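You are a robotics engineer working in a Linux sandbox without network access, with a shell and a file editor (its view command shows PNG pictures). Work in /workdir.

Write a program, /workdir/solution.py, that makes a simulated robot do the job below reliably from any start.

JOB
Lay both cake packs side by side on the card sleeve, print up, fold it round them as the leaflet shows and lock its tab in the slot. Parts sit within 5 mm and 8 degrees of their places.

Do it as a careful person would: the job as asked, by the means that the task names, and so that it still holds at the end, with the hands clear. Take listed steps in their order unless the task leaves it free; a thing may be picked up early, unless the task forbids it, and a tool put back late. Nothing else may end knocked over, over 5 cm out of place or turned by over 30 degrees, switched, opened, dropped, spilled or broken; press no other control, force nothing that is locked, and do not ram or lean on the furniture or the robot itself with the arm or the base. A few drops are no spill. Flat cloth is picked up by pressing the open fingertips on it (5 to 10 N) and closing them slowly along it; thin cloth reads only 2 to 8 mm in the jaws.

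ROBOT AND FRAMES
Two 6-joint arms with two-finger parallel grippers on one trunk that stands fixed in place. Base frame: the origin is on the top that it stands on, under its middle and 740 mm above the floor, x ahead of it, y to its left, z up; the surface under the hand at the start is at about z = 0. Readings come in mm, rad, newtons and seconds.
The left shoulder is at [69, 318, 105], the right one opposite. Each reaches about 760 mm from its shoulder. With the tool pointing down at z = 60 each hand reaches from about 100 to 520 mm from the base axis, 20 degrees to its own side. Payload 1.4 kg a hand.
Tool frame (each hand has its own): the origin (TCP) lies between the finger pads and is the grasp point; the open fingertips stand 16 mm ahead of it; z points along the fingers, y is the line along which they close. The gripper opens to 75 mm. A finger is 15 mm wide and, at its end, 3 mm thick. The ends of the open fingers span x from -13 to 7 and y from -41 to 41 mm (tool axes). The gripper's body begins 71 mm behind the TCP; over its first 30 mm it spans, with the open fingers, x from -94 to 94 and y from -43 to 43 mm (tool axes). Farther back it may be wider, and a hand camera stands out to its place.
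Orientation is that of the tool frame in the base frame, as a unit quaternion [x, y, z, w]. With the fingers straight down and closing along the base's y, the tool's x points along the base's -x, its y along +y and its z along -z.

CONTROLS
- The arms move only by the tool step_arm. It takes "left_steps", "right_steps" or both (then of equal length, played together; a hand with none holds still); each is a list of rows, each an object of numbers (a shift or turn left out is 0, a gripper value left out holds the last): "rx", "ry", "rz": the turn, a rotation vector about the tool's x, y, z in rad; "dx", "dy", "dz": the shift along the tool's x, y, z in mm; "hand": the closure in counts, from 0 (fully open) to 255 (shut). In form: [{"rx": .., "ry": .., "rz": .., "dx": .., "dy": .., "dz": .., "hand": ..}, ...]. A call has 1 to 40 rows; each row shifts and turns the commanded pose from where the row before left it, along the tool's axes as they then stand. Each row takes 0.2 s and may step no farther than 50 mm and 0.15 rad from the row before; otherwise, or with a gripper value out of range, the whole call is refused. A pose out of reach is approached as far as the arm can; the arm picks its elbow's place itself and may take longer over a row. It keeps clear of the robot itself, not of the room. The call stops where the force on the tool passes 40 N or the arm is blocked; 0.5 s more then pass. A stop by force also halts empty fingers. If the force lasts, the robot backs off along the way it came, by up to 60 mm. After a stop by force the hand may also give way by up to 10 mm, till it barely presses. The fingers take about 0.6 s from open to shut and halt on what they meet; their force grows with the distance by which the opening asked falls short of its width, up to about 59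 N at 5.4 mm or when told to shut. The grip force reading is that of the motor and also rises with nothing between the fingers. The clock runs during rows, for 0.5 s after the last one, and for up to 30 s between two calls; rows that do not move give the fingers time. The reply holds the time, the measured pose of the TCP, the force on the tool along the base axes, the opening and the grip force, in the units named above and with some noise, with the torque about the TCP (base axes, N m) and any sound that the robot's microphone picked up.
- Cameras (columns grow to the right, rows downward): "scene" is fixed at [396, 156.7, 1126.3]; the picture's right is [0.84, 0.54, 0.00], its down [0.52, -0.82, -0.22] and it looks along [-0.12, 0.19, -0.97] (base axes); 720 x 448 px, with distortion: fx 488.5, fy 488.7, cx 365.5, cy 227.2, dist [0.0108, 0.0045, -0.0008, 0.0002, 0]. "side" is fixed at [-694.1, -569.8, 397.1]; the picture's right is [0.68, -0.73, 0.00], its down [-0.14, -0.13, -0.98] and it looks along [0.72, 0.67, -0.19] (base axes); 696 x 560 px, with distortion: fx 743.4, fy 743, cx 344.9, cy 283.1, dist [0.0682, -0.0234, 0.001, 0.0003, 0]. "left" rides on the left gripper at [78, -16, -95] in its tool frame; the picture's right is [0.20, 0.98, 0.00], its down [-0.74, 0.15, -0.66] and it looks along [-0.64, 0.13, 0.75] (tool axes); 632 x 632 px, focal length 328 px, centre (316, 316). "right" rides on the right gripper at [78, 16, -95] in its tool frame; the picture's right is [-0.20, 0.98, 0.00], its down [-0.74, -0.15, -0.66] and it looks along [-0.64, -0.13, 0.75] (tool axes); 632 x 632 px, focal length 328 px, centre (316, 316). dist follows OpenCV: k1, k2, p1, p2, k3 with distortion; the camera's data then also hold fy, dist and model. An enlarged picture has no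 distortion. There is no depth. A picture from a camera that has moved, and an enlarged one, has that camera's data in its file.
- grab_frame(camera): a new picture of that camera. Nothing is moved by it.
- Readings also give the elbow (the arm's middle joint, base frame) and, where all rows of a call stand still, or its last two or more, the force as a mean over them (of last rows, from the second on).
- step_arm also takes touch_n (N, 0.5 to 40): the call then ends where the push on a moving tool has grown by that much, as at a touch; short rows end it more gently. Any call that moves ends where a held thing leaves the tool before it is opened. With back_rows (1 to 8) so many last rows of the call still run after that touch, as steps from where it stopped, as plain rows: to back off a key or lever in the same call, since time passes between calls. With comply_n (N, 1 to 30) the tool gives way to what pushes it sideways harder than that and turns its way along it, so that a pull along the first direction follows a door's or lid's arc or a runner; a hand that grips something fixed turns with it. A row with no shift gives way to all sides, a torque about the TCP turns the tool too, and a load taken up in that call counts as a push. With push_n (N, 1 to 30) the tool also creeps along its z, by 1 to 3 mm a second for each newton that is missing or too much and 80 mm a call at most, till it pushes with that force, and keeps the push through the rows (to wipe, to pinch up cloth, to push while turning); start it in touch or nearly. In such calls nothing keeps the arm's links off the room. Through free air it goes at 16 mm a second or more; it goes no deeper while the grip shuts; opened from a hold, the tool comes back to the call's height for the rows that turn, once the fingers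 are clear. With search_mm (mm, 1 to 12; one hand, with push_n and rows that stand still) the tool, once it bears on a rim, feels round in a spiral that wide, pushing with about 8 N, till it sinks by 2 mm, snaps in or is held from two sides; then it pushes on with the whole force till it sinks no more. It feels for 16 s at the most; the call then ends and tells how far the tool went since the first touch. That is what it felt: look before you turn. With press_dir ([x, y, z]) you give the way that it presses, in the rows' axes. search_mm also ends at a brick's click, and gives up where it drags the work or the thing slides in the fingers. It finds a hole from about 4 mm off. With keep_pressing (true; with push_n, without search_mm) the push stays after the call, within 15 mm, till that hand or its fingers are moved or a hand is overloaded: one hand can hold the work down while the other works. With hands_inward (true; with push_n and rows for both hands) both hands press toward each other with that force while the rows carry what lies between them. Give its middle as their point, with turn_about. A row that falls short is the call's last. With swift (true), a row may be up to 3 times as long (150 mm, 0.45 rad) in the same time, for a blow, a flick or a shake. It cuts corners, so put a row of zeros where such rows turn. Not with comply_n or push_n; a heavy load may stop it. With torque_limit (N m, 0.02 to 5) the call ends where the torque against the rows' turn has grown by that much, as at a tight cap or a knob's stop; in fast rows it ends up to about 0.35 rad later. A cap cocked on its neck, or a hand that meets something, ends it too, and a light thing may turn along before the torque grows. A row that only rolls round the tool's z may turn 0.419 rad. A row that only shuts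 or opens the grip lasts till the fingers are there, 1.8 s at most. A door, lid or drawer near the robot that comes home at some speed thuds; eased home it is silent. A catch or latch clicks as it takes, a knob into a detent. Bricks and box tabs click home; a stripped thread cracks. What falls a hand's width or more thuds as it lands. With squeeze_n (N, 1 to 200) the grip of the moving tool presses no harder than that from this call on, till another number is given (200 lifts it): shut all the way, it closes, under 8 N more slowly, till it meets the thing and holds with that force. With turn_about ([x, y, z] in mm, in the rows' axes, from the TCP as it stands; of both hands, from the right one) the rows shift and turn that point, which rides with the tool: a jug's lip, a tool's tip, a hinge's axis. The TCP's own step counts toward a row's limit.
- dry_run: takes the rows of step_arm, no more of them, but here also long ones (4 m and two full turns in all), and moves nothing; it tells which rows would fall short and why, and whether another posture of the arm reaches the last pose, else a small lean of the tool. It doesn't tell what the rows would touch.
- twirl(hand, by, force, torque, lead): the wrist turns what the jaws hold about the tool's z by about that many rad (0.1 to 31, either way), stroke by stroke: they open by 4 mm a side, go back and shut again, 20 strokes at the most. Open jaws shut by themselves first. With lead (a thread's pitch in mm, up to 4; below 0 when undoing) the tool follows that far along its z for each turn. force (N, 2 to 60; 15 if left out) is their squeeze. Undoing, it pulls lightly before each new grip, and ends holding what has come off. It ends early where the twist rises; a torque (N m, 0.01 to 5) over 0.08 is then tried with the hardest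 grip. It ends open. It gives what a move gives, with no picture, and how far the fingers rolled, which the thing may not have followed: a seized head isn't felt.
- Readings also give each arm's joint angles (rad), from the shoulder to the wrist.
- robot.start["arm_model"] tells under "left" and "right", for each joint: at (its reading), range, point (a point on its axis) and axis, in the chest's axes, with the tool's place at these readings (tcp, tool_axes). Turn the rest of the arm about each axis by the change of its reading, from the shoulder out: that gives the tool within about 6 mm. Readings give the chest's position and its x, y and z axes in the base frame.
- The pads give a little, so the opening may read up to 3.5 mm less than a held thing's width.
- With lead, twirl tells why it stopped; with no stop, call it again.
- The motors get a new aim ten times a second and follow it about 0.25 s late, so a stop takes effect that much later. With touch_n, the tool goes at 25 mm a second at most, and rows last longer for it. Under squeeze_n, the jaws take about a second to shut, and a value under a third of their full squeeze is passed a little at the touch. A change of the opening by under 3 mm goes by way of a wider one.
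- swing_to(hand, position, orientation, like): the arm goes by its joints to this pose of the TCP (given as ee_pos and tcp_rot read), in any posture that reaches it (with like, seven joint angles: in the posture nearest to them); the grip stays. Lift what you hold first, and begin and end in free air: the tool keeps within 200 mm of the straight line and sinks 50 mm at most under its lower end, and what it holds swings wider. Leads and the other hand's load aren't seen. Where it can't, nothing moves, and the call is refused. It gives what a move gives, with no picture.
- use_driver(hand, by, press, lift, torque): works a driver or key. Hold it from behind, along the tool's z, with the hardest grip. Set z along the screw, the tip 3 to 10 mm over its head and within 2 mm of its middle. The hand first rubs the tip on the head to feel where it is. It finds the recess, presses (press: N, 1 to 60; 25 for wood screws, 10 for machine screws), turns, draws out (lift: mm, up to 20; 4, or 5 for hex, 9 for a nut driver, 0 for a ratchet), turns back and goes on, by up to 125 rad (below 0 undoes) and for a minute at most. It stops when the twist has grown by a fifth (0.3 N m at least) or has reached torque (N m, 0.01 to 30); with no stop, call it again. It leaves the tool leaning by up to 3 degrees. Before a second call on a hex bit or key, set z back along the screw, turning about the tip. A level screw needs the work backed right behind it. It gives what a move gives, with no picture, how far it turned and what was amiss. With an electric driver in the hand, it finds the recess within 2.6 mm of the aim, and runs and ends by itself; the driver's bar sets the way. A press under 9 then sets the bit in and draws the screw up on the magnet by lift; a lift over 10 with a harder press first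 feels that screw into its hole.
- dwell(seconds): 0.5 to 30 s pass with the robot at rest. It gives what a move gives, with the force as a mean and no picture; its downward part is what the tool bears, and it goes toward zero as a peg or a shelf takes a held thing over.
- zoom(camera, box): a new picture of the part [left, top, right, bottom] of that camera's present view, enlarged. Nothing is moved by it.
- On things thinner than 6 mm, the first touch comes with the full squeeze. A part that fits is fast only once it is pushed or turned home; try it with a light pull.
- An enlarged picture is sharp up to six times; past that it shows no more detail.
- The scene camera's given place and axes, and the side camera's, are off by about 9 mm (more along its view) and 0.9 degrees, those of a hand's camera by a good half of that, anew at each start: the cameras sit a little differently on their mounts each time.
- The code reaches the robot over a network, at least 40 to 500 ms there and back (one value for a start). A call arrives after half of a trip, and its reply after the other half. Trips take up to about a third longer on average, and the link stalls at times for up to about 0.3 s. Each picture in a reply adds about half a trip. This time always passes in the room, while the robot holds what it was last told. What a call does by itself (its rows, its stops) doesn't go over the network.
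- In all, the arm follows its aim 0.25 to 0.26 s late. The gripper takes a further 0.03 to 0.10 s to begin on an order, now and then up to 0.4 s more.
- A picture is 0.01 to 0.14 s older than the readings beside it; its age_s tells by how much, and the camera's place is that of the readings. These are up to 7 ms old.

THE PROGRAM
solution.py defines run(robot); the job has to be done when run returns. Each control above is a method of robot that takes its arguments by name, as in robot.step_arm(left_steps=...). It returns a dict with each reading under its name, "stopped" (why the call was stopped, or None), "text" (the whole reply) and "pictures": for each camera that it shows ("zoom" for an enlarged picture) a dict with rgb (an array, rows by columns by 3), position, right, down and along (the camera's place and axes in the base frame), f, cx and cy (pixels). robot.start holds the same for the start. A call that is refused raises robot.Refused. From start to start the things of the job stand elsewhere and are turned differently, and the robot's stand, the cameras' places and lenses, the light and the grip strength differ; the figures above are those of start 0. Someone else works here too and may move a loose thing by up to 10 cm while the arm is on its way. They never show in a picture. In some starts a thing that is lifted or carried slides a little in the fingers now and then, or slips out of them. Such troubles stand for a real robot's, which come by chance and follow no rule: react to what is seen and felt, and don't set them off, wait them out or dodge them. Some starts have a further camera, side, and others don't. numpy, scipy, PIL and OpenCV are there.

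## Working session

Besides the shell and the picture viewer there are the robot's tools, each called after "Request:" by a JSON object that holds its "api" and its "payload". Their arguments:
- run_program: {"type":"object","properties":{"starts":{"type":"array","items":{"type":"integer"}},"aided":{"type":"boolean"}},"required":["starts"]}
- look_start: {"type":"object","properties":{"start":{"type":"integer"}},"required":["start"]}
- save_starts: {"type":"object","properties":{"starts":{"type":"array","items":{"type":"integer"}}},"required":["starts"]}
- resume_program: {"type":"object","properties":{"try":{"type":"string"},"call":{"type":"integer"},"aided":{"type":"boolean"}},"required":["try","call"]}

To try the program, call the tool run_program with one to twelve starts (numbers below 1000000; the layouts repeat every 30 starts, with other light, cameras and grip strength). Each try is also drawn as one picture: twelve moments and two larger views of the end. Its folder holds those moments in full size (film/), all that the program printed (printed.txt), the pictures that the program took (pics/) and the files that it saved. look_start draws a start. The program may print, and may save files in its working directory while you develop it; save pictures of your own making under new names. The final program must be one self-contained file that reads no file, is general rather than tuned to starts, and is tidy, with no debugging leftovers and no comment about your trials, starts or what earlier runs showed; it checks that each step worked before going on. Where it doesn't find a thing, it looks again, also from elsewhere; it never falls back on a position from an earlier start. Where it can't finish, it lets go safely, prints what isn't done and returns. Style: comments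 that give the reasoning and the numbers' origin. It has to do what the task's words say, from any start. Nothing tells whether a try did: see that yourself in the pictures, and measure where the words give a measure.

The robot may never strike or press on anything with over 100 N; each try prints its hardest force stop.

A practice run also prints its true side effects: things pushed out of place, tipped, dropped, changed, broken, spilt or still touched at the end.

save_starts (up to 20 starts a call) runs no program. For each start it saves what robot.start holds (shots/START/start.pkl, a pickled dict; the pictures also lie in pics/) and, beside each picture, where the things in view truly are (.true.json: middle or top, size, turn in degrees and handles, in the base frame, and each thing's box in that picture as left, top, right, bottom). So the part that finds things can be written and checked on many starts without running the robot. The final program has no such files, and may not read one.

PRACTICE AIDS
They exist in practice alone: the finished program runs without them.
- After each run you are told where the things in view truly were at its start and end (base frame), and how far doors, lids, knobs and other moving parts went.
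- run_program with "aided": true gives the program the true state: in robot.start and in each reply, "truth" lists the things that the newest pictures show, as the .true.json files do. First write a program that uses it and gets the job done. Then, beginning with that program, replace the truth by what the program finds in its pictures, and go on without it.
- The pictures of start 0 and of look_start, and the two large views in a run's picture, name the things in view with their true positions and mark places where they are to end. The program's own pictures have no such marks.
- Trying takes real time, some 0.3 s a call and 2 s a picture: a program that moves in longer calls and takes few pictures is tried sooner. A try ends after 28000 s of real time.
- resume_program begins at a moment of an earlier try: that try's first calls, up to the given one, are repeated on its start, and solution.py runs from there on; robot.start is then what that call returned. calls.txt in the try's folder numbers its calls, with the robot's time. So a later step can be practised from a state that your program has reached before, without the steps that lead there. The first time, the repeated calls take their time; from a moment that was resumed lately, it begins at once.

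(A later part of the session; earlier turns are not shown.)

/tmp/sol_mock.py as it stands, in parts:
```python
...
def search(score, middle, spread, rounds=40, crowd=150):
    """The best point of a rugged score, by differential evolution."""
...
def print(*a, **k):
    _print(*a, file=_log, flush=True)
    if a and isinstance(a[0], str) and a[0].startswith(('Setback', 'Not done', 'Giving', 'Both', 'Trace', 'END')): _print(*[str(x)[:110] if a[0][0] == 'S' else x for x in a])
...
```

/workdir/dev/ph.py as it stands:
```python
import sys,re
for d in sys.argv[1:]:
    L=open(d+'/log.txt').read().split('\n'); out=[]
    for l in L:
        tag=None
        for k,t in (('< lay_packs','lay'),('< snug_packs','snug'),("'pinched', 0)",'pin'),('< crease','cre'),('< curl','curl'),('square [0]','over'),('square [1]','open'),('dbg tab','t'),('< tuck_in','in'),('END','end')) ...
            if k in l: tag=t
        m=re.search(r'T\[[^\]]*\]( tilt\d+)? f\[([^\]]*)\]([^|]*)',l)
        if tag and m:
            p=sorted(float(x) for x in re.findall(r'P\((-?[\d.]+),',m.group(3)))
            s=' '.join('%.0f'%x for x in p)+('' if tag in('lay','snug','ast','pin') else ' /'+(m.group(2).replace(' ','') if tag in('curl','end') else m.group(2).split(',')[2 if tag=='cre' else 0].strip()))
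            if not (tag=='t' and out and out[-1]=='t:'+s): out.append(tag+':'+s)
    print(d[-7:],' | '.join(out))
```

```bash
cd /workdir && python3 dev/ph.py runs/072_* | sed 's/ | / /g'; echo; grep -n "plan \|< release\|Setback\|< bring\|< lay\|< let_go" runs/072_start104/log.txt | cut -c1-210 | sed 's/F\[[^T]* T/T/; s/ B\[[^]]*\] A\[[^]]*\]//' | head -40
```

```text
tart100 lay:-23 39 snug:-20 39 pin:-19 34 cre:-19 35 /74 pin:-19 35 curl:-19 34 /33,28,72 over:-20 31 /95 open:-20 31 /95 t:-20 31 /90 t:-20 31 /89 t:-19 31 /88 t:-19 32 /88 in:-19 32 /88 end:-19 31 /88,92,87
tart101 lay:-22 36 snug:-17 36 pin:-15 34 cre:-16 34 /73 pin:-16 33 curl:-16 33 /34,28,71 over:-18 32 /94 open:-18 32 /94 t:-18 32 /89 t:-18 32 /88 t:-18 32 /87 t:-18 32 /86 t:-18 32 /87 in:-18 32 /87 end:-18 32 /87,93,89
tart102 lay:-22 35 snug:-20 36 pin:-20 35 cre:-20 36 /82 pin:-19 36 curl:-20 35 /21,33,80 over:-20 34 /84 open:-18 34 /80 t:-17 34 /79 t:-16 34 /82 in:-16 35 /83 end:-16 35 /83,97,82
tart103 lay:-24 34 snug:-19 34 pin:-20 36 cre:-20 35 /73 pin:-20 35 curl:-20 34 /33,29,72 over:-20 32 /94 open:-20 32 /94 t:-20 32 /88 t:-19 32 /88 t:-18 32 /86 t:-17 33 /84 in:-17 33 /85 end:-18 33 /85,95,85
tart104 lay:-26 33 end:-26 33 /0,0,19
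tart105 lay:-23 33 snug:-20 33 pin:-20 33 cre:-20 33 /78 pin:-14 37 curl:-15 35 /32,28,76 over:-16 34 /90 open:-16 34 /90 t:-16 34 /85 t:-16 34 /84 in:-16 34 /84 end:-16 34 /84,96,84
tart106 lay:-22 36 snug:-18 36 pin:-19 35 cre:-19 35 /98 pin:-19 35 curl:-20 34 /32,24,82 over:-19 31 /96 open:-20 30 /96 t:-19 31 /94 t:-20 30 /96 in:-20 30 /96 end:-20 30 /96,84,95
tart107 lay:-25 33 snug:-20 32 pin:-21 32 pin:-18 34 curl:-17 34 /36,26,70 over:-19 32 /94 open:-19 32 /94 t:-19 32 /88 t:-18 32 /88 t:-18 32 /86 t:-17 32 /86 in:-17 32 /87 end:-17 32 /87,93,87
tart108 lay:-24 35 snug:-19 35 pin:-19 32 cre:-19 32 /79 pin:-19 32 curl:-19 31 /30,26,78 over:-19 30 /96 open:-19 31 /95 t:-19 31 /90 t:-19 31 /89 in:-19 31 /89 end:-19 31 /89,91,89
tart109 lay:-20 36 snug:-19 36 pin:-19 31 cre:-18 32 /78 pin:-19 31 curl:-20 30 /26,29,77 over:-20 30 /91 open:-19 31 /95 t:-19 31 /89 in:-19 31 /90 end:-19 31 /90,90,90
start98 lay:-21 36 snug:-18 36 pin:-18 34 cre:-18 34 /82 pin:-16 36 curl:-17 35 /34,26,79 over:-17 32 /92 open:-17 32 /92 t:-17 32 /88 t:-17 32 /87 t:-17 32 /86 t:-16 34 /85 t:-16 34 /84 in:-16 34 /84 end:-16 34 /84,95,86
start99 lay:-23 34 snug:-20 34 pin:-17 36 cre:-17 36 /83 pin:-17 36 curl:-17 35 /36,24,81 over:-18 32 /94 open:-18 32 /94 t:-18 32 /92 t:-18 32 /89 in:-18 32 /89 end:-19 32 /88,91,89

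24:plan [104.2 121.1] -120.0 -> [391.6 437. ] 123.0 room [-31.9  28.7] cam 1.0 len 857 aside [(0, array([359.3, 279.1,  -0.9]))]
38:27 < release w62.1 miss2.5 T[ 101  138 -120] f[0, 0, 20] P(-152.1,101.5,20/153) P(-264.5,144.1,20/71)
41:plan [103.7 121.4] -120.0 -> [391.6 437. ] 123.0 room [-31.9  28.7] cam 1.0 len 857 aside []
54:plan [151.1 228.2] -118.0 -> [391.6 437. ] 123.0 room [-21.6  28.7] cam 1.0 len 725 aside []
67:plan [174.2 327.5] -108.0 -> [391.6 437. ] 123.0 room [-67.5  28.7] cam 1.0 len 614 aside []
80:plan [223.  436.5] -112.0 -> [391.6 437. ] 123.0 room [-43.6  28.7] cam 1.0 len 487 aside []
93:plan [283.3 478.7] -121.0 -> [392.3 437.8] 123.0 room [-27.4  28.7] cam 1.0 len 388 aside []
106:plan [355.4 499. ] -143.0 -> [391.7 437.2] 123.0 room [-93.6  28.7] cam 1.0 len 296 aside []
119:plan [390.1 490.5] -164.0 -> [392.5 437.6] 123.0 room [-233.9   28.7] cam 1.0 len 227 aside []
132:plan [417.7 483.9] 175.0 -> [391.8 436.7] 122.0 room [-17.2  28.7] cam 1.0 len 185 aside []
145:plan [427.5 470.8] 154.0 -> [391.8 436.7] 122.0 room [-185.8   28.7] cam 1.0 len 88 aside []
158:plan [407.8 454.6] 141.0 -> [391.8 436.7] 122.0 room [-103.9   28.7] cam 1.0 len 57 aside []
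171:plan [402.3 447. ] 136.0 -> [391.8 436.7] 122.0 room [ 0.  28.7] cam 1.0 len 48 aside []
184:plan [395.6 436.2] 131.0 -> [390.9 436.4] 122.0 room [22.  28.7] cam 1.0 len 54 aside []
185:141 < bring_sleeve w75.1 miss1.5 FNone T[396 455 131] f[0, 0, 20] P(-18.2,98.0,20/33) P(-102.4,136.7,20/0)
204:160 < release w62.3 miss2.5 T[436 550 155] f[0, 0, 20] P(98.6,105.6,20/74) P(34.2,7.1,22/92)
221:179 < release w62.1 miss5.5 T[436 550 155] f[0, 0, 20] P(100.0,105.1,20/75) P(34.9,0.8,22/91)
239:196 < release w62.1 miss4.2 T[436 550 155] f[0, 0, 20] P(100.9,105.5,20/76) P(32.3,1.8,22/91)
272:223 < release w62.1 miss1.8 T[436 550 155] f[0, 0, 20] P(26.6,368.8,20/46) P(32.3,1.8,22/91)
290:243 < release w62.3 miss2.0 T[436 550 155] f[0, 0, 20] P(27.5,369.2,20/91) P(32.3,1.8,22/91)
307:259 < release w62.1 miss2.8 T[436 550 156] f[0, 0, 19] P(34.0,368.7,20/90) P(33.6,0.7,22/90)
325:279 < release w62.3 miss3.6 T[436 550 156] f[0, 0, 19] P(31.2,367.5,20/45) P(33.6,0.7,22/90)
343:295 < release w62.1 miss1.3 T[436 550 156] f[0, 0, 19] P(32.6,367.0,20/45) P(33.6,0.7,22/90)
346:Setback: the packs do not come to lie in their places
348:298 < let_go w70.0 miss2.1 T[436 550 156] f[0, 0, 19] P(32.6,367.0,20/45) P(33.6,0.7,22/90)
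371:320 < release w62.3 miss1.9 T[436 550 156] f[0, 0, 19] P(30.7,366.2,20/45) P(33.6,0.7,22/90)
387:337 < release w54.2 miss2.3 T[433 552 155] f[0, 0, 19] P(-26.8,0.7,22/91) P(32.7,0.9,22/90)
403:359 < release w54.4 miss7.5 T[432 552 155] f[0, 0, 19] P(-25.6,-2.0,22/91) P(32.7,0.9,22/90)
406:360 < lay_packs w54.4 miss7.5 FNone T[432 552 155] f[0, 0, 19] P(-25.6,-2.0,22/91) P(32.7,0.9,22/90)
409:Setback: stopped in row 16 (left hand): the arm was blocked; the commanded pose is now the measured one
411:363 < let_go w75.1 miss0.8 T[432 552 155] f[0, 0, 19] P(-25.6,-2.0,22/91) P(32.7,0.9,22/90)
416:Setback: the hand cannot reach that far
418:366 < let_go w75.1 miss0.9 T[432 552 155] f[0, 0, 19] P(-25.6,-2.0,22/91) P(32.7,0.9,22/90)
423:Setback: the hand cannot reach that far
425:369 < let_go w75.1 miss1.3 T[432 552 155] f[0, 0, 19] P(-25.6,-2.0,22/91) P(32.7,0.9,22/90)
430:Setback: the hand cannot reach that far
432:372 < let_go w75.1 miss1.1 T[432 552 155] f[0, 0, 19] P(-25.6,-2.0,22/91) P(32.7,0.9,22/90)
437:Setback: the hand cannot reach that far
439:375 < let_go w75.1 miss1.6 T[432 552 155] f[0, 0, 19] P(-25.6,-2.0,22/91) P(32.7,0.9,22/90)
444:Setback: the hand cannot reach that far
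```

View /workdir/runs/072_start104/film.png

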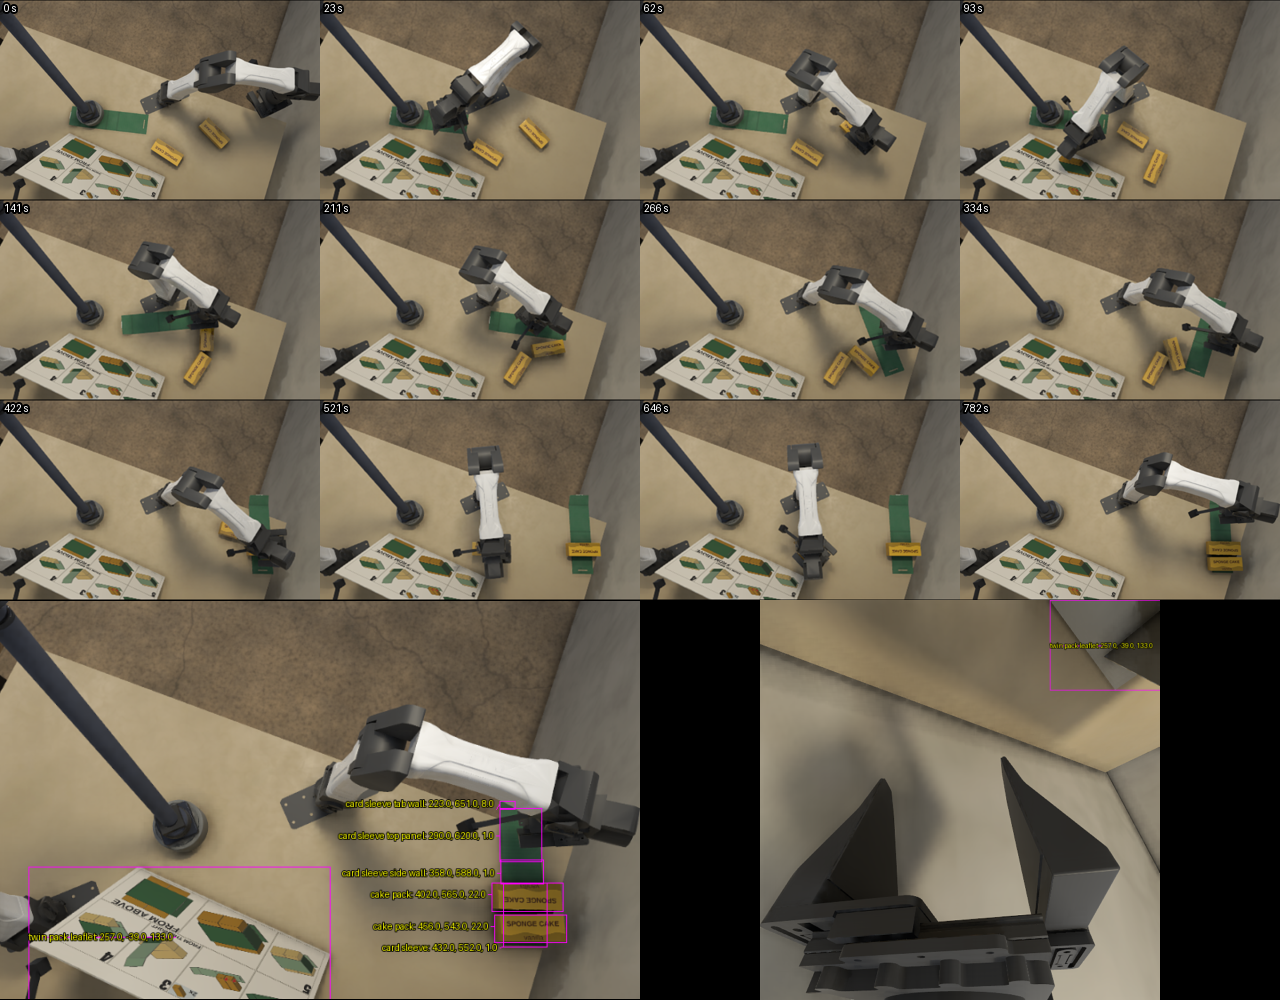

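```bash
cd /workdir && sed -n '185,206p;407,416p' runs/072_start104/log.txt | cut -c1-230 | sed 's/F\[[^T]* T/T/; s/ B\[[^]]*\] A\[[^]]*\]//; s/ lag .* err/ err/'; sed -n 120,402p src/d_plans.py
```

```text
141 < bring_sleeve w75.1 miss1.5 FNone T[396 455 131] f[0, 0, 20] P(-18.2,98.0,20/33) P(-102.4,136.7,20/0)
141 > lay_packs [532s]
141 > pick_up [533s]
142 travel miss 2.5 err [-1.  -4.8  6.7  2.4 -0.4 -4.1]
143 see hand [0, 1, 2] ok[1] no[2] [ 9 85  0]/[18 98  0] 2.5s jump[1.7 0.6 1.7] B[396 436 131] f[ 0  0 18] P(-102.9,135.2,20/179) P(-91.4,251.3,20/83)
        T[396 455 131] f[0, 0, 20] P(-18.2,98.0,20/33) P(-102.4,136.7,20/0)
144 travel miss 3.2 err [ -6.1 -10.3   6.6   4.   -3.9 -11.7]
145 see hand [0, 1, 2] ok[1] no[2] [ 4 98  0]/[  4 104   0] 1.8s jump[-0.2 -0.2  0.8] B[396 436 131] f[ 0  0 19] P(-102.9,135.4,20/179) P(-91.4,251.3,20/83)
        T[396 455 131] f[0, 0, 20] P(-18.2,98.0,20/33) P(-102.4,136.7,20/0)
146 settle 2.5 -> 2.5 in 0
147 settle 2.0 -> 2.0 in 0
149 < pick_up w49.1 miss3.0 T[396 455 131] f[0, 0, 20] P(-16.7,96.7,20/34) P(-102.4,136.7,43/0)
151 restate 4.4 -> 2.5
151 travel miss 2.5 err [-2.5 -3.8 -3.2  4.2  1.8 -3.2]
152 see hand [0, 1, 2] ok[0, 1] no[] [36 56  0]/[49 73  0] 1.1s jump[-2.6 85.  -1. ] B[436 526 156] f[ 0  0 19] P(29.5,85.1,39/65) P(24.2,365.4,20/57)
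        T[436 547 157] f[0, 0, 20] P(95.7,104.7,20/63) P(32.0,88.5,42/64 tilt1)
153 settle 1.0 -> 1.0 in 0
157 settle 1.1 -> 1.7 in 3
158 > release [590s]
160 < release w62.3 miss2.5 T[436 550 155] f[0, 0, 20] P(98.6,105.6,20/74) P(34.2,7.1,22/92)
161 see hand [0, 1, 2] ok[0, 1] no[] [97 97  0]/[113 102   0] 0.4s jump[ 0.4  6.9 -0. ] B[437 533 156] f[ 0  0 18] P(33.2,6.4,22/91) P(19.0,371.9,20/58)
        T[436 550 155] f[0, 0, 20] P(98.6,105.6,20/74) P(34.2,7.1,22/92)
360 > snug_packs [987s]
362 restate 0.0 -> 0.7
Setback: stopped in row 16 (left hand): the arm was blocked; the commanded pose is now the measured one
362 > let_go [993s]
363 < let_go w75.1 miss0.8 T[432 552 155] f[0, 0, 19] P(-25.6,-2.0,22/91) P(32.7,0.9,22/90)
364 travel miss 0.8 err [2.4 0.1 0.4 1.2 1.6 2.5]
365 see hand [0, 1, 2] ok[0, 1, 2] no[] [103  80  61]/[112  80  64] 0.7s jump[-2.9  1.5 -0.3] B[432 536 155] f[ 0  0 19] P(31.3,0.8,22/90) P(-27.3,-1.8,22/91)
        T[432 552 155] f[0, 0, 19] P(-25.6,-2.0,22/91) P(32.7,0.9,22/90)
365 > snug_packs [1000s]
Setback: the hand cannot reach that far
        self.idle = wrist[:3, 3], placed(tool, [[0, 0, -70]])[0]
        self.wariness = 5.0     # mm added to what the robot's own guard is known to keep free

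    def frames(self, q):
        return [self.moved @ T for T in links(q + self.offsets, self.side)]

    def joints_for(self, tool):
        return joints_for(inv(self.moved) @ tool, self.side) - self.offsets

    def hand_balls(self, width):
        body = [[-44, 0, -135, 34], [-44, 0, -100, 34], [84, -18 * self.side, -100, 20],
                [35, -8 * self.side, -112, 12], *grid([-80, -5], [-31, 31], [-68], [12])]
        return np.array(body + [[x, s * (width / 2 + y), z, r]
                                for s in (-1, 0, 1) for x, y, z, r in FINGER_BALLS])

    def balls(self, q, width, load=None):
        """Middles and radii of balls round the arm, and round a pack held at `load`."""
        parts = [np.array(part, float) for part in ARM_BALLS] + [self.hand_balls(width)]
        if load is not None:
            parts[-1] = np.r_[parts[-1], np.c_[placed(load, PACK_BALLS[:, :3]), PACK_BALLS[:, 3]]]
        middles = [placed(T, part[:, :3]) for T, part in zip(self.frames(q), parts)]
        return np.concatenate(middles, -2), np.concatenate(parts)[:, 3]

    def allowance(self, q, width):
        """The room (mm) that a commanded posture has before the robot refuses it."""
        balls = self.hand_balls(width)
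        P = placed(links(np.nan_to_num(q), self.side)[-1], balls[:, :3])
        # Its guard keeps the hand off the arm's base plate and column, and off the mast's foot.
        # These sizes are a fit, good to about 8 mm, to what dry_run answers.
        gaps = np.min([box_distance(P - [*self.base, 0], [0, 60, 33]) - 47,
                       box_distance(P - [*self.base, 0], [0, 0, 112]) - 62,
                       box_distance(P, [0, 0, 40]) - 51], 0)
        return np.minimum((gaps - balls[:, 3]).min(-1) - self.wariness, 400 * (slack(q) - 0.04))

    def clearance(self, q, width, boxes=(), load=None):
        """The room left (mm) beyond the safety margins, also round boxes (pose, half sizes)."""
        P, radius = self.balls(np.nan_to_num(q), width, load)
        gaps = [leaflet_distance(P, self.leaflet) - 18,
                self.table.inside(P)[..., self.walled].min(-1),
                norm(P[..., :2], axis=-1) - np.where(P[..., Z] < 70, 60, 45)]
        gaps += [norm(P - middle, axis=-1) - 110 for middle in self.idle]
        gaps += [box_distance(placed(inv(T), P), half) - 8 for T, half in boxes]
        return np.minimum((np.min(gaps, 0) - radius).min(-1), self.allowance(q, width))

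    def pressing_room(self, tool, width, force, boxes=()):
        """The room of the hand while it pushes, for which its command lies well beyond it."""
        q = self.joints_for(tool)
        room = self.clearance(q, width, boxes)
        live = room > -10
        q, force = q[live], np.broadcast_to(force, room.shape + (3,))[live]
        room[live] = np.minimum(room[live], self.allowance(q + bearing(q, self.side, force), width))
        return room

    def room_for(self, tool, width, boxes=(), load=None):
        return self.clearance(self.joints_for(tool), width, boxes, load)

    def peril(self, points):
        """What a slip would risk: a pack is carried low, and where it can be picked up again."""
        safe = np.min([self.table.inside(points).min(-1) - 60,
                       leaflet_distance(points, self.leaflet) - 100,
                       norm(points[..., :2] - self.base, axis=-1) - 200], 0)
        return points[..., Z] + 2 * np.maximum(-safe, 0)

    def route(self, start, goal, margin, width, boxes, load=None):
        """A smooth path of the joints that keeps `margin` mm of room, less near its ends."""
        def curves(bends, t):
            t = t[:, None]
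            return ((1 - t) * start + t * goal
                    + 3 * t * (1 - t) * ((1 - t) * bends[:, None, :6] + t * bends[:, None, 6:]))

        def rating(bends, count):
            q = curves(bends, np.linspace(0, 1, count))
            tips = placed(links(q, self.side)[-1], [[0, 0, TIP], [0, 0, -120]])
            steps = norm(np.diff(tips, axis=1, prepend=tips[:, :1]), axis=-1).max(-1)
            gone, room = np.cumsum(steps, -1), self.clearance(q, width, boxes, load)
            ends, away = np.array([room[:, :1], room[:, -1:]]), np.array([gone, gone[:, -1:] - gone])
            wanted = (ends + 0.25 * away + np.clip(-ends, 0, 0.5 * away)).min(0).clip(max=margin)
            short = np.maximum(wanted - room, 0)
            peril = 0 if load is None else self.peril(tips[:, :, 0]).mean(-1)
            return (short.max(-1), (np.minimum(wanted, 0) - room).max(-1),
                    gone[:, -1] + 6 * peril + 15 * short.max(-1) + 30 * short.mean(-1))

        count = int(np.clip(np.abs(goal - start).max() / 0.07, 12, 36))
        bends = np.zeros(12)
        if load is not None or rating(bends[None], 3 * count)[0] > 1:
            # A thin card can slip between the postures that are tried; then more are tried.
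            for spread, count in (0.3, count), (0.6, 2 * count), (0.4, 3 * count):
                bends = search(lambda bends: -rating(bends, count)[2], bends, spread, 30, 48)[0]
                if rating(bends[None], 120)[1] < 4:
                    break
            else:
                raise Setback('the arm finds no free way')
        # It starts and ends gently, in rows of at most 30 mm and 0.1 rad.
        q = curves(bends[None], np.linspace(0, 1, 50))[0]
        length = norm(np.diff(links(q, self.side)[-1][:, :3, 3], axis=0), axis=-1).sum()
        rows = int(1.5 * max(length / 30, np.abs(np.diff(q, axis=0)).sum(0).max() / 0.1)) + 3
        return curves(bends[None], 0.5 - 0.5 * np.cos(np.linspace(0, np.pi, rows + 1)[1:]))[0]

    def lying_room(self, spots, outline, supported):
        """The room left round a flat thing's outline, and inside the table's edges."""
        P = on_table(placed(flat(spots), on_table(outline))[..., :2])
        inside = self.table.inside(P)
        return np.min([leaflet_distance(P, self.leaflet).min(-1) - 18,
                       inside[..., self.walled].min((-1, -2)),
                       inside[..., supported, :].min((-1, -2)) - 12], 0)

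    def robot_room(self, spots, outline):
        """The room left between a flat thing and the arm's base plate and the mast's foot."""
        P = placed(flat(spots), on_table(outline))[..., :2]
        return np.minimum(box_distance(P - self.base, [36, 100]), norm(P, axis=-1) - 45).min(-1)

    def resting_room(self, spots, other):
        """The room round a pack at these spots, with a finger's width to the other pack."""
        beside = placed(inv(flat(other)) @ flat(spots), on_table(PACK_OUTLINE))[..., :2]
        return np.min([self.lying_room(spots, PACK_OUTLINE, slice(None)),
                       self.robot_room(spots, PACK_OUTLINE),
                       box_distance(beside, PACK[:2] / 2).min(-1) - 15], 0)

    def gripping_room(self, packs, tools):
        """The room of the open hand with each of these grips, at the packs and above them."""
        tools = packs[..., None, :, :] @ tools
        return np.minimum(self.room_for(tools, OPEN),
                          self.room_for(shift(z=HOVER - GRIP_HEIGHT) @ tools, OPEN))

    def upright_room(self, spots):
        """The room for the best grip that doesn't lean, of packs at these spots."""
        upright = AWKWARD < 0.6
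        return (self.gripping_room(flat(spots), GRIPS[upright]) - 15 * AWKWARD[upright]).max(-1)

    def folding_room(self, sleeves):
        """The room that the whole fold has with the sleeve at these spots, and the camera's side."""
        T = flat(sleeves)
        camera = np.sign(placed(inv(T), [[*self.base, 0]])[:, 0, Y])
        # The packs and the card beside them need the table; the flat tail may overhang.
        loaded = grid([-65, 65], [-60, 60])
        outline = np.r_[loaded, grid([150, 255], [-40, 40])]
        room = np.minimum(self.lying_room(sleeves, outline, slice(0, 6)),
                          self.robot_room(sleeves, outline))
        for left, right in zip(fold_poses(1, self.side), fold_poses(-1, self.side)):
            live = room > -10
            tool = T[live] @ np.where(camera[live, None, None] > 0, left, right)
            room[live] = np.minimum(room[live], self.room_for(tool, 40))
        return room, camera


SLEEVE_OUTLINE = grid(np.linspace(*SLEEVE_ENDS, 12), [-CARD_WIDTH / 2, CARD_WIDTH / 2])
SLEEVE_MIDDLE = np.mean(SLEEVE_ENDS)
PACK_OUTLINE = grid(np.linspace(-60, 60, 5), [-25, 25])
AMPLE = 40.0    # mm of room for the fold; more is of no use


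def sleeve_to_pack(sleeves, packs):
    """The gap between the flat sleeve and a pack; the two arrays of spots broadcast."""
    P = placed(shift(-SLEEVE_MIDDLE) @ inv(flat(sleeves)) @ flat(packs), on_table(PACK_OUTLINE))
    return box_distance(P[..., :2], [np.ptp(SLEEVE_ENDS) / 2, CARD_WIDTH / 2]).min(-1)


class Slides:
    """The ways that the flat sleeve can be slid over the table, on a lattice of its spots."""
    STEP, TURNS = 24, 24

    def __init__(self, room):
        self.room = room
        steps = np.arange(-22, 23)
        cells = grid(steps, steps, range(self.TURNS))
        middles = np.c_[room.base + cells[:, :2] * self.STEP, cells[:, 2] * 2 * np.pi / self.TURNS]
        spots = spot_of(flat(middles) @ shift(-SLEEVE_MIDDLE))
        free = self.lying_room(spots)
        keep = np.flatnonzero(free > -25)
        pressed = np.zeros(len(keep), bool)
        for press in presses([95, 0, 165], range(0, 360, 90), [10, 30]):
            pressed[~pressed] = room.pressing_room(flat(spots[keep[~pressed]]) @ press, 62, 7 * DOWN) > 4
        keep = keep[pressed]
        self.spots, cells = spots[keep], cells[keep].astype(int)
        # Tight places are dear rather than forbidden, as the sleeve may start in one.
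        self.toll = (1 + np.maximum(15 - free[keep], 0) ** 2 / 50
                     + 2 * (room.robot_room(self.spots, SLEEVE_OUTLINE) < 0))
        self.folding = room.folding_room(self.spots)[0]
        number = {tuple(cell): i for i, cell in enumerate(cells.tolist())}
        pairs = [(i, number.get((x + a, y + b, (t + c) % self.TURNS)))
                 for a, b, c in grid(*[(-1, 0, 1)] * 3).astype(int).tolist()[:13]
                 for (x, y, t), i in number.items()]
        self.first, self.second = np.array([pair for pair in pairs if pair[1] is not None]).T
        self.length = self.apart(self.spots[self.first], self.spots[self.second])

    def lying_room(self, spots):
        # The card lies steady as long as its middle third is on the table.
        outline = np.r_[[[20, 0], [170, 0]], SLEEVE_OUTLINE]
        return self.room.lying_room(spots, outline, slice(0, 2))

    @staticmethod
    def apart(a, b):
        ends = [[x, 0, 0] for x in SLEEVE_ENDS]
        return np.sqrt(((placed(flat(a), ends) - placed(flat(b), ends)) ** 2).sum(-1).mean(-1))

    @staticmethod
    def cramp(room, gap):
        """How many mm of sliding it is worth to avoid a spot with this room and gap to the packs."""
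        return (1.2 * np.maximum(AMPLE - room, 0) ** 2 + 20 * np.maximum(15 - room, 0) ** 2
                + 20 * np.maximum(25 - gap, 0))

    def best(self, sleeve, packs):
        """The cost and the spots of the best slide past these packs to a good folding spot."""
        gap = np.min([sleeve_to_pack(self.spots, pack) for pack in packs]
                     + [np.full(len(self.spots), 99)], 0)
        toll = self.toll + np.maximum(20 - gap, 0) ** 2 / 25
        open_ = np.minimum(gap[self.first], gap[self.second]) > 0
        weights = self.length * (toll[self.first] + toll[self.second]) / 2
        ways = coo_matrix((weights[open_], (self.first[open_], self.second[open_])), (len(gap),) * 2)
        start = np.argmin(self.apart(self.spots, sleeve) + 2 * toll + 99 * (gap <= 0))
        cost, before = dijkstra(ways, directed=False, indices=start, return_predecessors=True)
        cost += self.cramp(self.folding, gap)
        cost[self.folding < 0] = np.inf
        path = [cost.argmin()]
        while before[path[-1]] >= 0:
            path.append(before[path[-1]])
        return cost.min(), np.r_[[sleeve], self.spots[path[::-1]]]

    def roomiest(self, spot, packs):
        """The best spot for folding between this point of the lattice and its neighbours."""
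        def score(spots):
            gap = np.min([sleeve_to_pack(spots, pack) for pack in packs], 0)
            # A slide ends some degrees off its aim, so the room has to last to both sides.
            near = flat(spots) @ shift(SLEEVE_MIDDLE) @ turn(Z, rad([[-4], [0], [4]])) @ shift(-SLEEVE_MIDDLE)
            room = self.room.folding_room(spot_of(near).reshape(-1, 3))[0].reshape(3, -1)
            return -self.cramp(room.clip(-5), gap).mean(0) - 2 * self.apart(spots, spot)
        return search(score, spot, [8, 8, 0.08], 12, 32)[0]

    def parking(self, pack, other, path):
        """The cost (mm of sliding) and the spot for setting a pack down off the sleeve's path."""
        room = self.room
        radius, angle, skew = grid(np.arange(200, 600, 20), rad(np.arange(-180, 180, 4)),
                                   rad([-45, 0, 45, 90])).T
        spots = np.c_[room.base + radius[:, None] * np.c_[np.cos(angle), np.sin(angle)], angle + skew]
        spots = spots[room.resting_room(spots, other) > 5]
        spots = spots[sleeve_to_pack(path[:, None], spots).min(0) > 22]
        free = np.min([room.upright_room(spots), room.resting_room(spots, other) + 10,
                       sleeve_to_pack(path[:, None], spots).min(0) - 12], 0)
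        # The strait between the arm's base and the mast is hard to pass with a pack.
        behind = (spots[:, X] < 90) & (spots[:, Y] * room.side < 300)
        cost = (norm(spots[:, :2] - pack[:2], axis=-1) / 2 + 20 * np.maximum(25 - free, 0) + 600 * behind
                + 2 * np.maximum(norm(spots[:, :2] - room.base, axis=-1) - 460, 0))
        best = [i for i in np.argsort(cost) if free[i] > 0][:120]
        if not best:
            return np.inf, pack
        # Unless one grip serves at both ends, the pack has to be dragged out first.
        ends = flat(spots[best]) @ turn(Z, rad([[0], [180]]))
        both = np.minimum(room.gripping_room(flat(pack), GRIPS), room.gripping_room(ends, GRIPS).max(0))
        cost = cost[best] + 30 * (10 - (both - 3 * AWKWARD).max(-1)).clip(0, 20)
        return cost.min(), spots[best[cost.argmin()]]

    def plan(self, sleeve, packs):
        """The sleeve's path, and the packs (number, spot) that have to make way first."""
        best = np.inf, None, None, None
        for away in ([], [0], [1], [0, 1], [1, 0]):
            cost, path = self.best(sleeve, [packs[i] for i in (0, 1) if i not in away])
            # Even at best, setting a pack aside is as much trouble as 350 mm of sliding.
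            cost, spots = cost + 350 * len(away), list(packs)
            for i in away:
                if cost < best[0]:
                    trouble, spots[i] = self.parking(packs[i], spots[1 - i], path)
                    cost += trouble
            if cost < best[0]:
                best = cost, path, spots, away
        cost, path, spots, away = best
        if path is None:
            raise Setback('there is no way to bring the sleeve to a place with room for folding')
        return np.r_[path[:-1], [self.roomiest(path[-1], spots)]], [(i, spots[i]) for i in away]

    def stroke(self, path, packs):
        """The spots through which the fingers lead the sleeve along the first part of a path."""
        middles = spot_of(flat(path) @ shift(SLEEVE_MIDDLE))
        middles[:, 2] = np.unwrap(middles[:, 2])
        middles = np.r_[middles[:1], between(middles, [5, 5, 0.035])]
        for _ in range(25):
            middles[1:-1] = (middles[:-2] + middles[1:-1] + middles[2:]) / 3
        # The card slips under the fingers, so it is looked at again after 16 cm or 35 degrees.
        steps = np.diff(middles, axis=0, prepend=middles[:1])
        gone, turned = np.cumsum(norm(steps[:, :2], axis=-1)), np.cumsum(np.abs(steps[:, 2]))
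        last = np.flatnonzero((np.hypot(gone, 155 * turned) < 160) & (turned < 0.62))[-1]
        middles = middles[None, :last + 1]
        # Pressed down, it turns only while it slides, by some 2.5 mm for each degree. Where the
        # path gives less, it is led round a small loop meanwhile, to the side that has room.
```

```bash
cd /workdir && python3 - <<'E'
import re,numpy as np
L=open('runs/072_start104/log.txt').read().split('\n')[:192]
def w(T,P):
    a=np.radians(T[2]); return np.round([T[0]+P[0]*np.cos(a)-P[1]*np.sin(a),T[1]+P[0]*np.sin(a)+P[1]*np.cos(a)]).astype(int)
def conv(l,k):
    m=re.search(k+r'\[([^\]]*)\]( tilt\d+)? f\[',l); T=[float(x) for x in m.group(1).split()]
    return [int(t) for t in T],[list(map(int,w(T,(float(a),float(b))))) for a,b in re.findall(r'P\((-?[\d.]+),(-?[\d.]+)',l)]
for i,l in enumerate(L):
    if ' see ' in l:
        print(re.sub(r' [\d.]+s jump.*','',l)[:75],'B',*conv(l,' B'),'T',*conv(L[i+1],'T'))
    elif 'stroke' in l: print(l[:110])
E
sed -n '/    def see(/,/^    def [a-z_]*(self/p' src/c_belief.py; grep -n "    def " src/c_belief.py
```

```text
2 see scene [0] ok[0] no[] [321   0   0]/[329   0   0] B [109, 124, -120] [[0, 0], [0, 0]] T [101, 138, -120] [[265, 219], [272, 417]]
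2 see scene [1] ok[1] no[] [ 0 82  0]/[ 0 85  0] B [108, 121, -120] [[276, 400], [1, -1]] T [101, 138, -120] [[265, 219], [272, 417]]
2 see scene [2] ok[2] no[] [ 0  0 82]/[ 0  0 84] B [107, 120, -120] [[275, 398], [269, 202]] T [101, 138, -120] [[265, 219], [272, 417]]
4 see hand [0, 1, 2] ok[0, 2] no[] [154   0  94]/[192   0  94] B [105, 121, -120] [[273, 399], [268, 202]] T [101, 138, -120] [[265, 219], [272, 417]]
6 see hand [0, 1, 2] ok[0] no[] [128   0   0]/[131   0   0] B [105, 121, -120] [[273, 399], [268, 202]] T [101, 138, -120] [[265, 219], [272, 417]]
8 see hand [0, 1, 2] ok[1, 2] no[] [  0 104  79]/[  1 104  86] B [104, 121, -120] [[272, 400], [267, 202]] T [101, 138, -120] [[265, 219], [272, 417]]
10 see hand [0, 1, 2] ok[0] no[] [146   0   0]/[149   0   0] B [104, 121, -120] [[272, 400], [267, 202]] T [101, 138, -120] [[265, 219], [272, 417]]
13 see hand [0, 1, 2] ok[1] no[] [  0 105   0]/[  0 105   0] B [104, 121, -120] [[272, 401], [267, 203]] T [101, 138, -120] [[265, 219], [272, 417]]
19 see hand [0, 1, 2] ok[1, 2] no[] [ 0 75 34]/[ 0 75 39] B [104, 122, -120] [[360, 283], [267, 204]] T [101, 138, -120] [[265, 219], [358, 298]]
28 see hand [0, 1, 2] ok[1, 2] no[] [  0 104  42]/[  0 104  45] B [104, 121, -120] [[359, 280], [267, 203]] T [101, 138, -120] [[265, 219], [358, 295]]
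30 see hand [0, 1, 2] ok[0] no[] [129   0   0]/[129   0   7] B [102, 121, -120] [[358, 281], [266, 203]] T [101, 138, -120] [[214, 266], [358, 295]]
34 dbg stroke [-133.9  -12.9    0.1] read [-139.6  -10.2   -0.2] true [-118.7   -8.5    1. ] N12 way187 B[  2.
37 see hand [0, 1, 2] ok[0] no[] [207   0   0]/[212   0  23] B [151, 228, -118] [[358, 281], [266, 203]] T [152, 245, -118] [[249, 331], [365, 299]]
39 see hand [0, 1, 2] ok[0] no[2] [92  0  0]/[110   1   0] B [151, 227, -118] [[359, 280], [267, 203]] T [152, 245, -118] [[249, 331], [365, 299]]
43 dbg stroke [-119.9  -25.7   10.4] read [-126.9  -26.6    9.7] true [-89.3 -23.7  10. ] N12 way198 B[132.6  
46 see hand [0, 1, 2] ok[0] no[2] [144   0   0]/[175   6   0] B [174, 327, -108] [[359, 279], [267, 202]] T [173, 335, -108] [[269, 387], [367, 300]]
48 see hand [0, 1, 2] ok[0] no[] [68  4  0]/[68 28  0] B [174, 321, -108] [[360, 281], [268, 203]] T [173, 335, -108] [[269, 387], [367, 300]]
52 dbg stroke [-148.6   17.1   -0.9] read [-150.8   18.6    0.2] true [-125.1   13.    -4. ] N12 way213 B[-1.2
55 see hand [0, 1, 2] ok[0] no[2] [142   0   0]/[142   4   0] B [223, 437, -112] [[358, 279], [265, 202]] T [224, 451, -112] [[318, 448], [367, 300]]
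57 see hand [0, 1, 2] ok[0, 1] no[2] [125  39   0]/[125  39   0] B [224, 436, -112] [[367, 286], [266, 202]] T [224, 451, -112] [[318, 448], [367, 300]]
64 dbg stroke [-77.6  72.  -25.2] read [-72.5  77.  -25.1] true [-61.4  39.9  -9. ] N12 way17 B[35.8 15.4  0.8
67 see hand [0, 1, 2] ok[0, 1] no[2] [150  63   0]/[154  74   0] B [283, 479, -121] [[367, 287], [266, 202]] T [284, 493, -121] [[348, 440], [367, 300]]
70 see hand [0, 1, 2] ok[0] no[] [111   0   0]/[111   0   0] B [285, 478, -121] [[369, 286], [268, 202]] T [284, 493, -121] [[348, 440], [367, 300]]
74 dbg stroke [-57.6  69.1 -34.6] read [-58.5  69.7 -34.5] true [-57.5  47.1 -21. ] N12 way0 B[66.3 -2.2  0.8]
77 see hand [0, 1, 2] ok[0] no[] [119   1   0]/[141   9   0] B [355, 499, -143] [[366, 285], [264, 202]] T [354, 518, -142] [[370, 426], [367, 300]]
79 see hand [0, 1, 2] ok[0] no[] [99  0  0]/[109   0   0] B [355, 499, -142] [[370, 285], [269, 201]] T [354, 518, -142] [[370, 426], [367, 300]]
83 dbg stroke [-19.7  43.7 -33.7] read [-19.8  44.3 -33.8] true [-22.   28.6 -22. ] N12 way0 B[66.2 -0.7  1.2]
86 see hand [0, 1, 2] ok[0] no[] [119   0   0]/[135   0   0] B [390, 490, -164] [[368, 285], [267, 201]] T [389, 510, -164] [[378, 413], [367, 300]]
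88 see hand [0, 1, 2] ok[0] no[] [107   0   0]/[110   0   0] B [389, 491, -164] [[367, 285], [266, 202]] T [389, 510, -164] [[378, 413], [367, 300]]
95 dbg stroke [-22.6  31.  -34.7] read [-18.5  32.7 -34.5] true [-25.   14.4 -21. ] N12 way0 B[65.4  2.2  0.7]
98 see hand [0, 1, 2] ok[0] no[] [133   0   0]/[140   0   0] B [418, 484, 175] [[370, 285], [270, 201]] T [417, 503, 175] [[380, 400], [368, 299]]
100 see hand [0, 1, 2] ok[0] no[] [122   0   0]/[122   0   0] B [417, 485, 175] [[369, 285], [268, 201]] T [417, 503, 175] [[380, 400], [368, 299]]
107 dbg stroke [ -6.4  28.  -33.8] read [ -2.9  31.5 -33.7] true [-11.2  13.1 -21. ] N12 way0 B[66.2  1.4  0.4
110 see hand [0, 1, 2] ok[0] no[] [139   0   0]/[148   0   0] B [428, 471, 154] [[370, 285], [268, 201]] T [427, 490, 154] [[381, 394], [367, 298]]
112 see hand [0, 1, 2] ok[0] no[] [122   0   0]/[122   0   0] B [427, 472, 154] [[368, 285], [266, 202]] T [427, 490, 154] [[381, 394], [367, 298]]
117 dbg stroke [ 17.   46.4 -31.3] read [ 25.8  54.6 -30.6] true [ 10.5  24.  -13. ] N12 way0 B[65.1 -0.4  0. 
120 see hand [0, 1, 2] ok[0] no[] [137   0   0]/[146   5   0] B [408, 455, 141] [[369, 285], [268, 202]] T [408, 473, 141] [[360, 385], [367, 296]]
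122 see hand [0, 1, 2] ok[0] no[] [126   0   0]/[126   0   0] B [408, 455, 141] [[368, 285], [267, 202]] T [408, 473, 141] [[360, 385], [367, 296]]
129 dbg stroke [  1.2  24.  -18.4] read [  6.6  35.2 -18. ] true [ 0.4 10.6 -5. ] N12 way0 B[65.1 -1.1  0.4] A
132 see hand [0, 1, 2] ok[0] no[] [141   0   0]/[146   8   0] B [402, 447, 136] [[369, 285], [268, 201]] T [402, 466, 136] [[344, 382], [364, 292]]
134 see hand [0, 1, 2] ok[0] no[] [126   0   0]/[126   0   0] B [402, 448, 136] [[368, 285], [267, 202]] T [402, 466, 136] [[344, 382], [364, 292]]
138 dbg stroke [  0.4  14.6 -13.3] read [  4.6  28.7 -13.1] true [-1.9 14.9 -5. ] N12 way0 B[61.   1.1  0.2] A
141 see hand [0, 1, 2] ok[0] no[] [149   1   0]/[156   9   0] B [396, 436, 131] [[369, 284], [267, 201]] T [396, 455, 131] [[334, 377], [360, 288]]
143 see hand [0, 1, 2] ok[1] no[2] [ 9 85  0]/[18 98  0] B [396, 436, 131] [[361, 270], [266, 202]] T [396, 455, 131] [[334, 377], [360, 288]]
    def see(self, picture, things=(0, 1, 2)):
        """Take a picture in. Returns the things that it shows well, and those that it belies."""
        x, P, found, expected = self.fit(picture, things)
        for thing in things:
            if expected[thing] > 12 and found[thing] < 0.8 * expected[thing] and thing != self.held:
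                # Someone may have moved it by up to 10 cm. Believe that if it fits far better.
                before = self.P.copy()
                self.loosen(thing, 50, 20)
                moved = self.fit(picture, things)
                if (moved[2][thing] > max(1.25 * found[thing], 0.7 * moved[3][thing], 20)
                        and moved[2].sum() > found.sum() + 8):
                    x, P, found, expected = moved
                else:
                    self.P = before
        shown = {t for t in things if found[t] > max(0.6 * expected[t], 15)}
        belied = {t for t in things if expected[t] > 25 and found[t] < 0.45 * expected[t]}
        if shown and belied:
            return self.see(picture, [t for t in things if t not in belied])[0], belied
        if shown:
            self.x, self.P = x, P
            self.x[self.FRESH] = self.P[self.FRESH] = self.P[:, self.FRESH] = 0
            self.P[self.FRESH, self.FRESH] = np.diag(self.SPREAD[self.FRESH] ** 2)
        return shown, belied
60:    def __init__(self, picture, camera, boxes, things, blind):
70:        def seen(pixels):
84:    def points(self, boxes, local):
88:    def pixels(self, picture, camera, boxes):
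91:    def measure(self, picture, uv, reach):
96:        def along(image):
99:        def runs(values, first, last):
144:    def __init__(self, side, middle):
153:    def weight_torques(self, q):
166:    def errors(self, q, x):
174:    def tool(self, q, x=None):
180:    def readings_for(self, tool):
188:    def things(self, x=None):
193:    def spots(self):
196:    def folds(self):
199:    def boxes(self, q, x=None):
207:    def camera(self, picture, x=None):
214:    def leave(self, distance):
222:    def loosen(self, thing, mm, degrees):
234:    def put(self, thing, T, spread=(0,) * 6):
241:    def bend(self, folds, degrees):
248:    def pin_world(self):
254:    def roots(self):
260:    def predict(self, picture, outline, x):
263:    def rough_fit(self, picture, outline, roots):
281:        def scorer(width):
282:            def level(at):
286:            def score(z):
297:    def fit(self, picture, things):
301:        def outline_at(x):
329:    def choose_folds(self, picture, things, guesses):
339:    def see_fingertips(self, picture):
340:        def predict(x):
349:    def correct(self, surprise, slopes, spread):
356:    def see(self, picture, things=(0, 1, 2)):Traceback (most recent call last):
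  File "<stdin>", line 10, in <module>
IndexError: list index out of range
```

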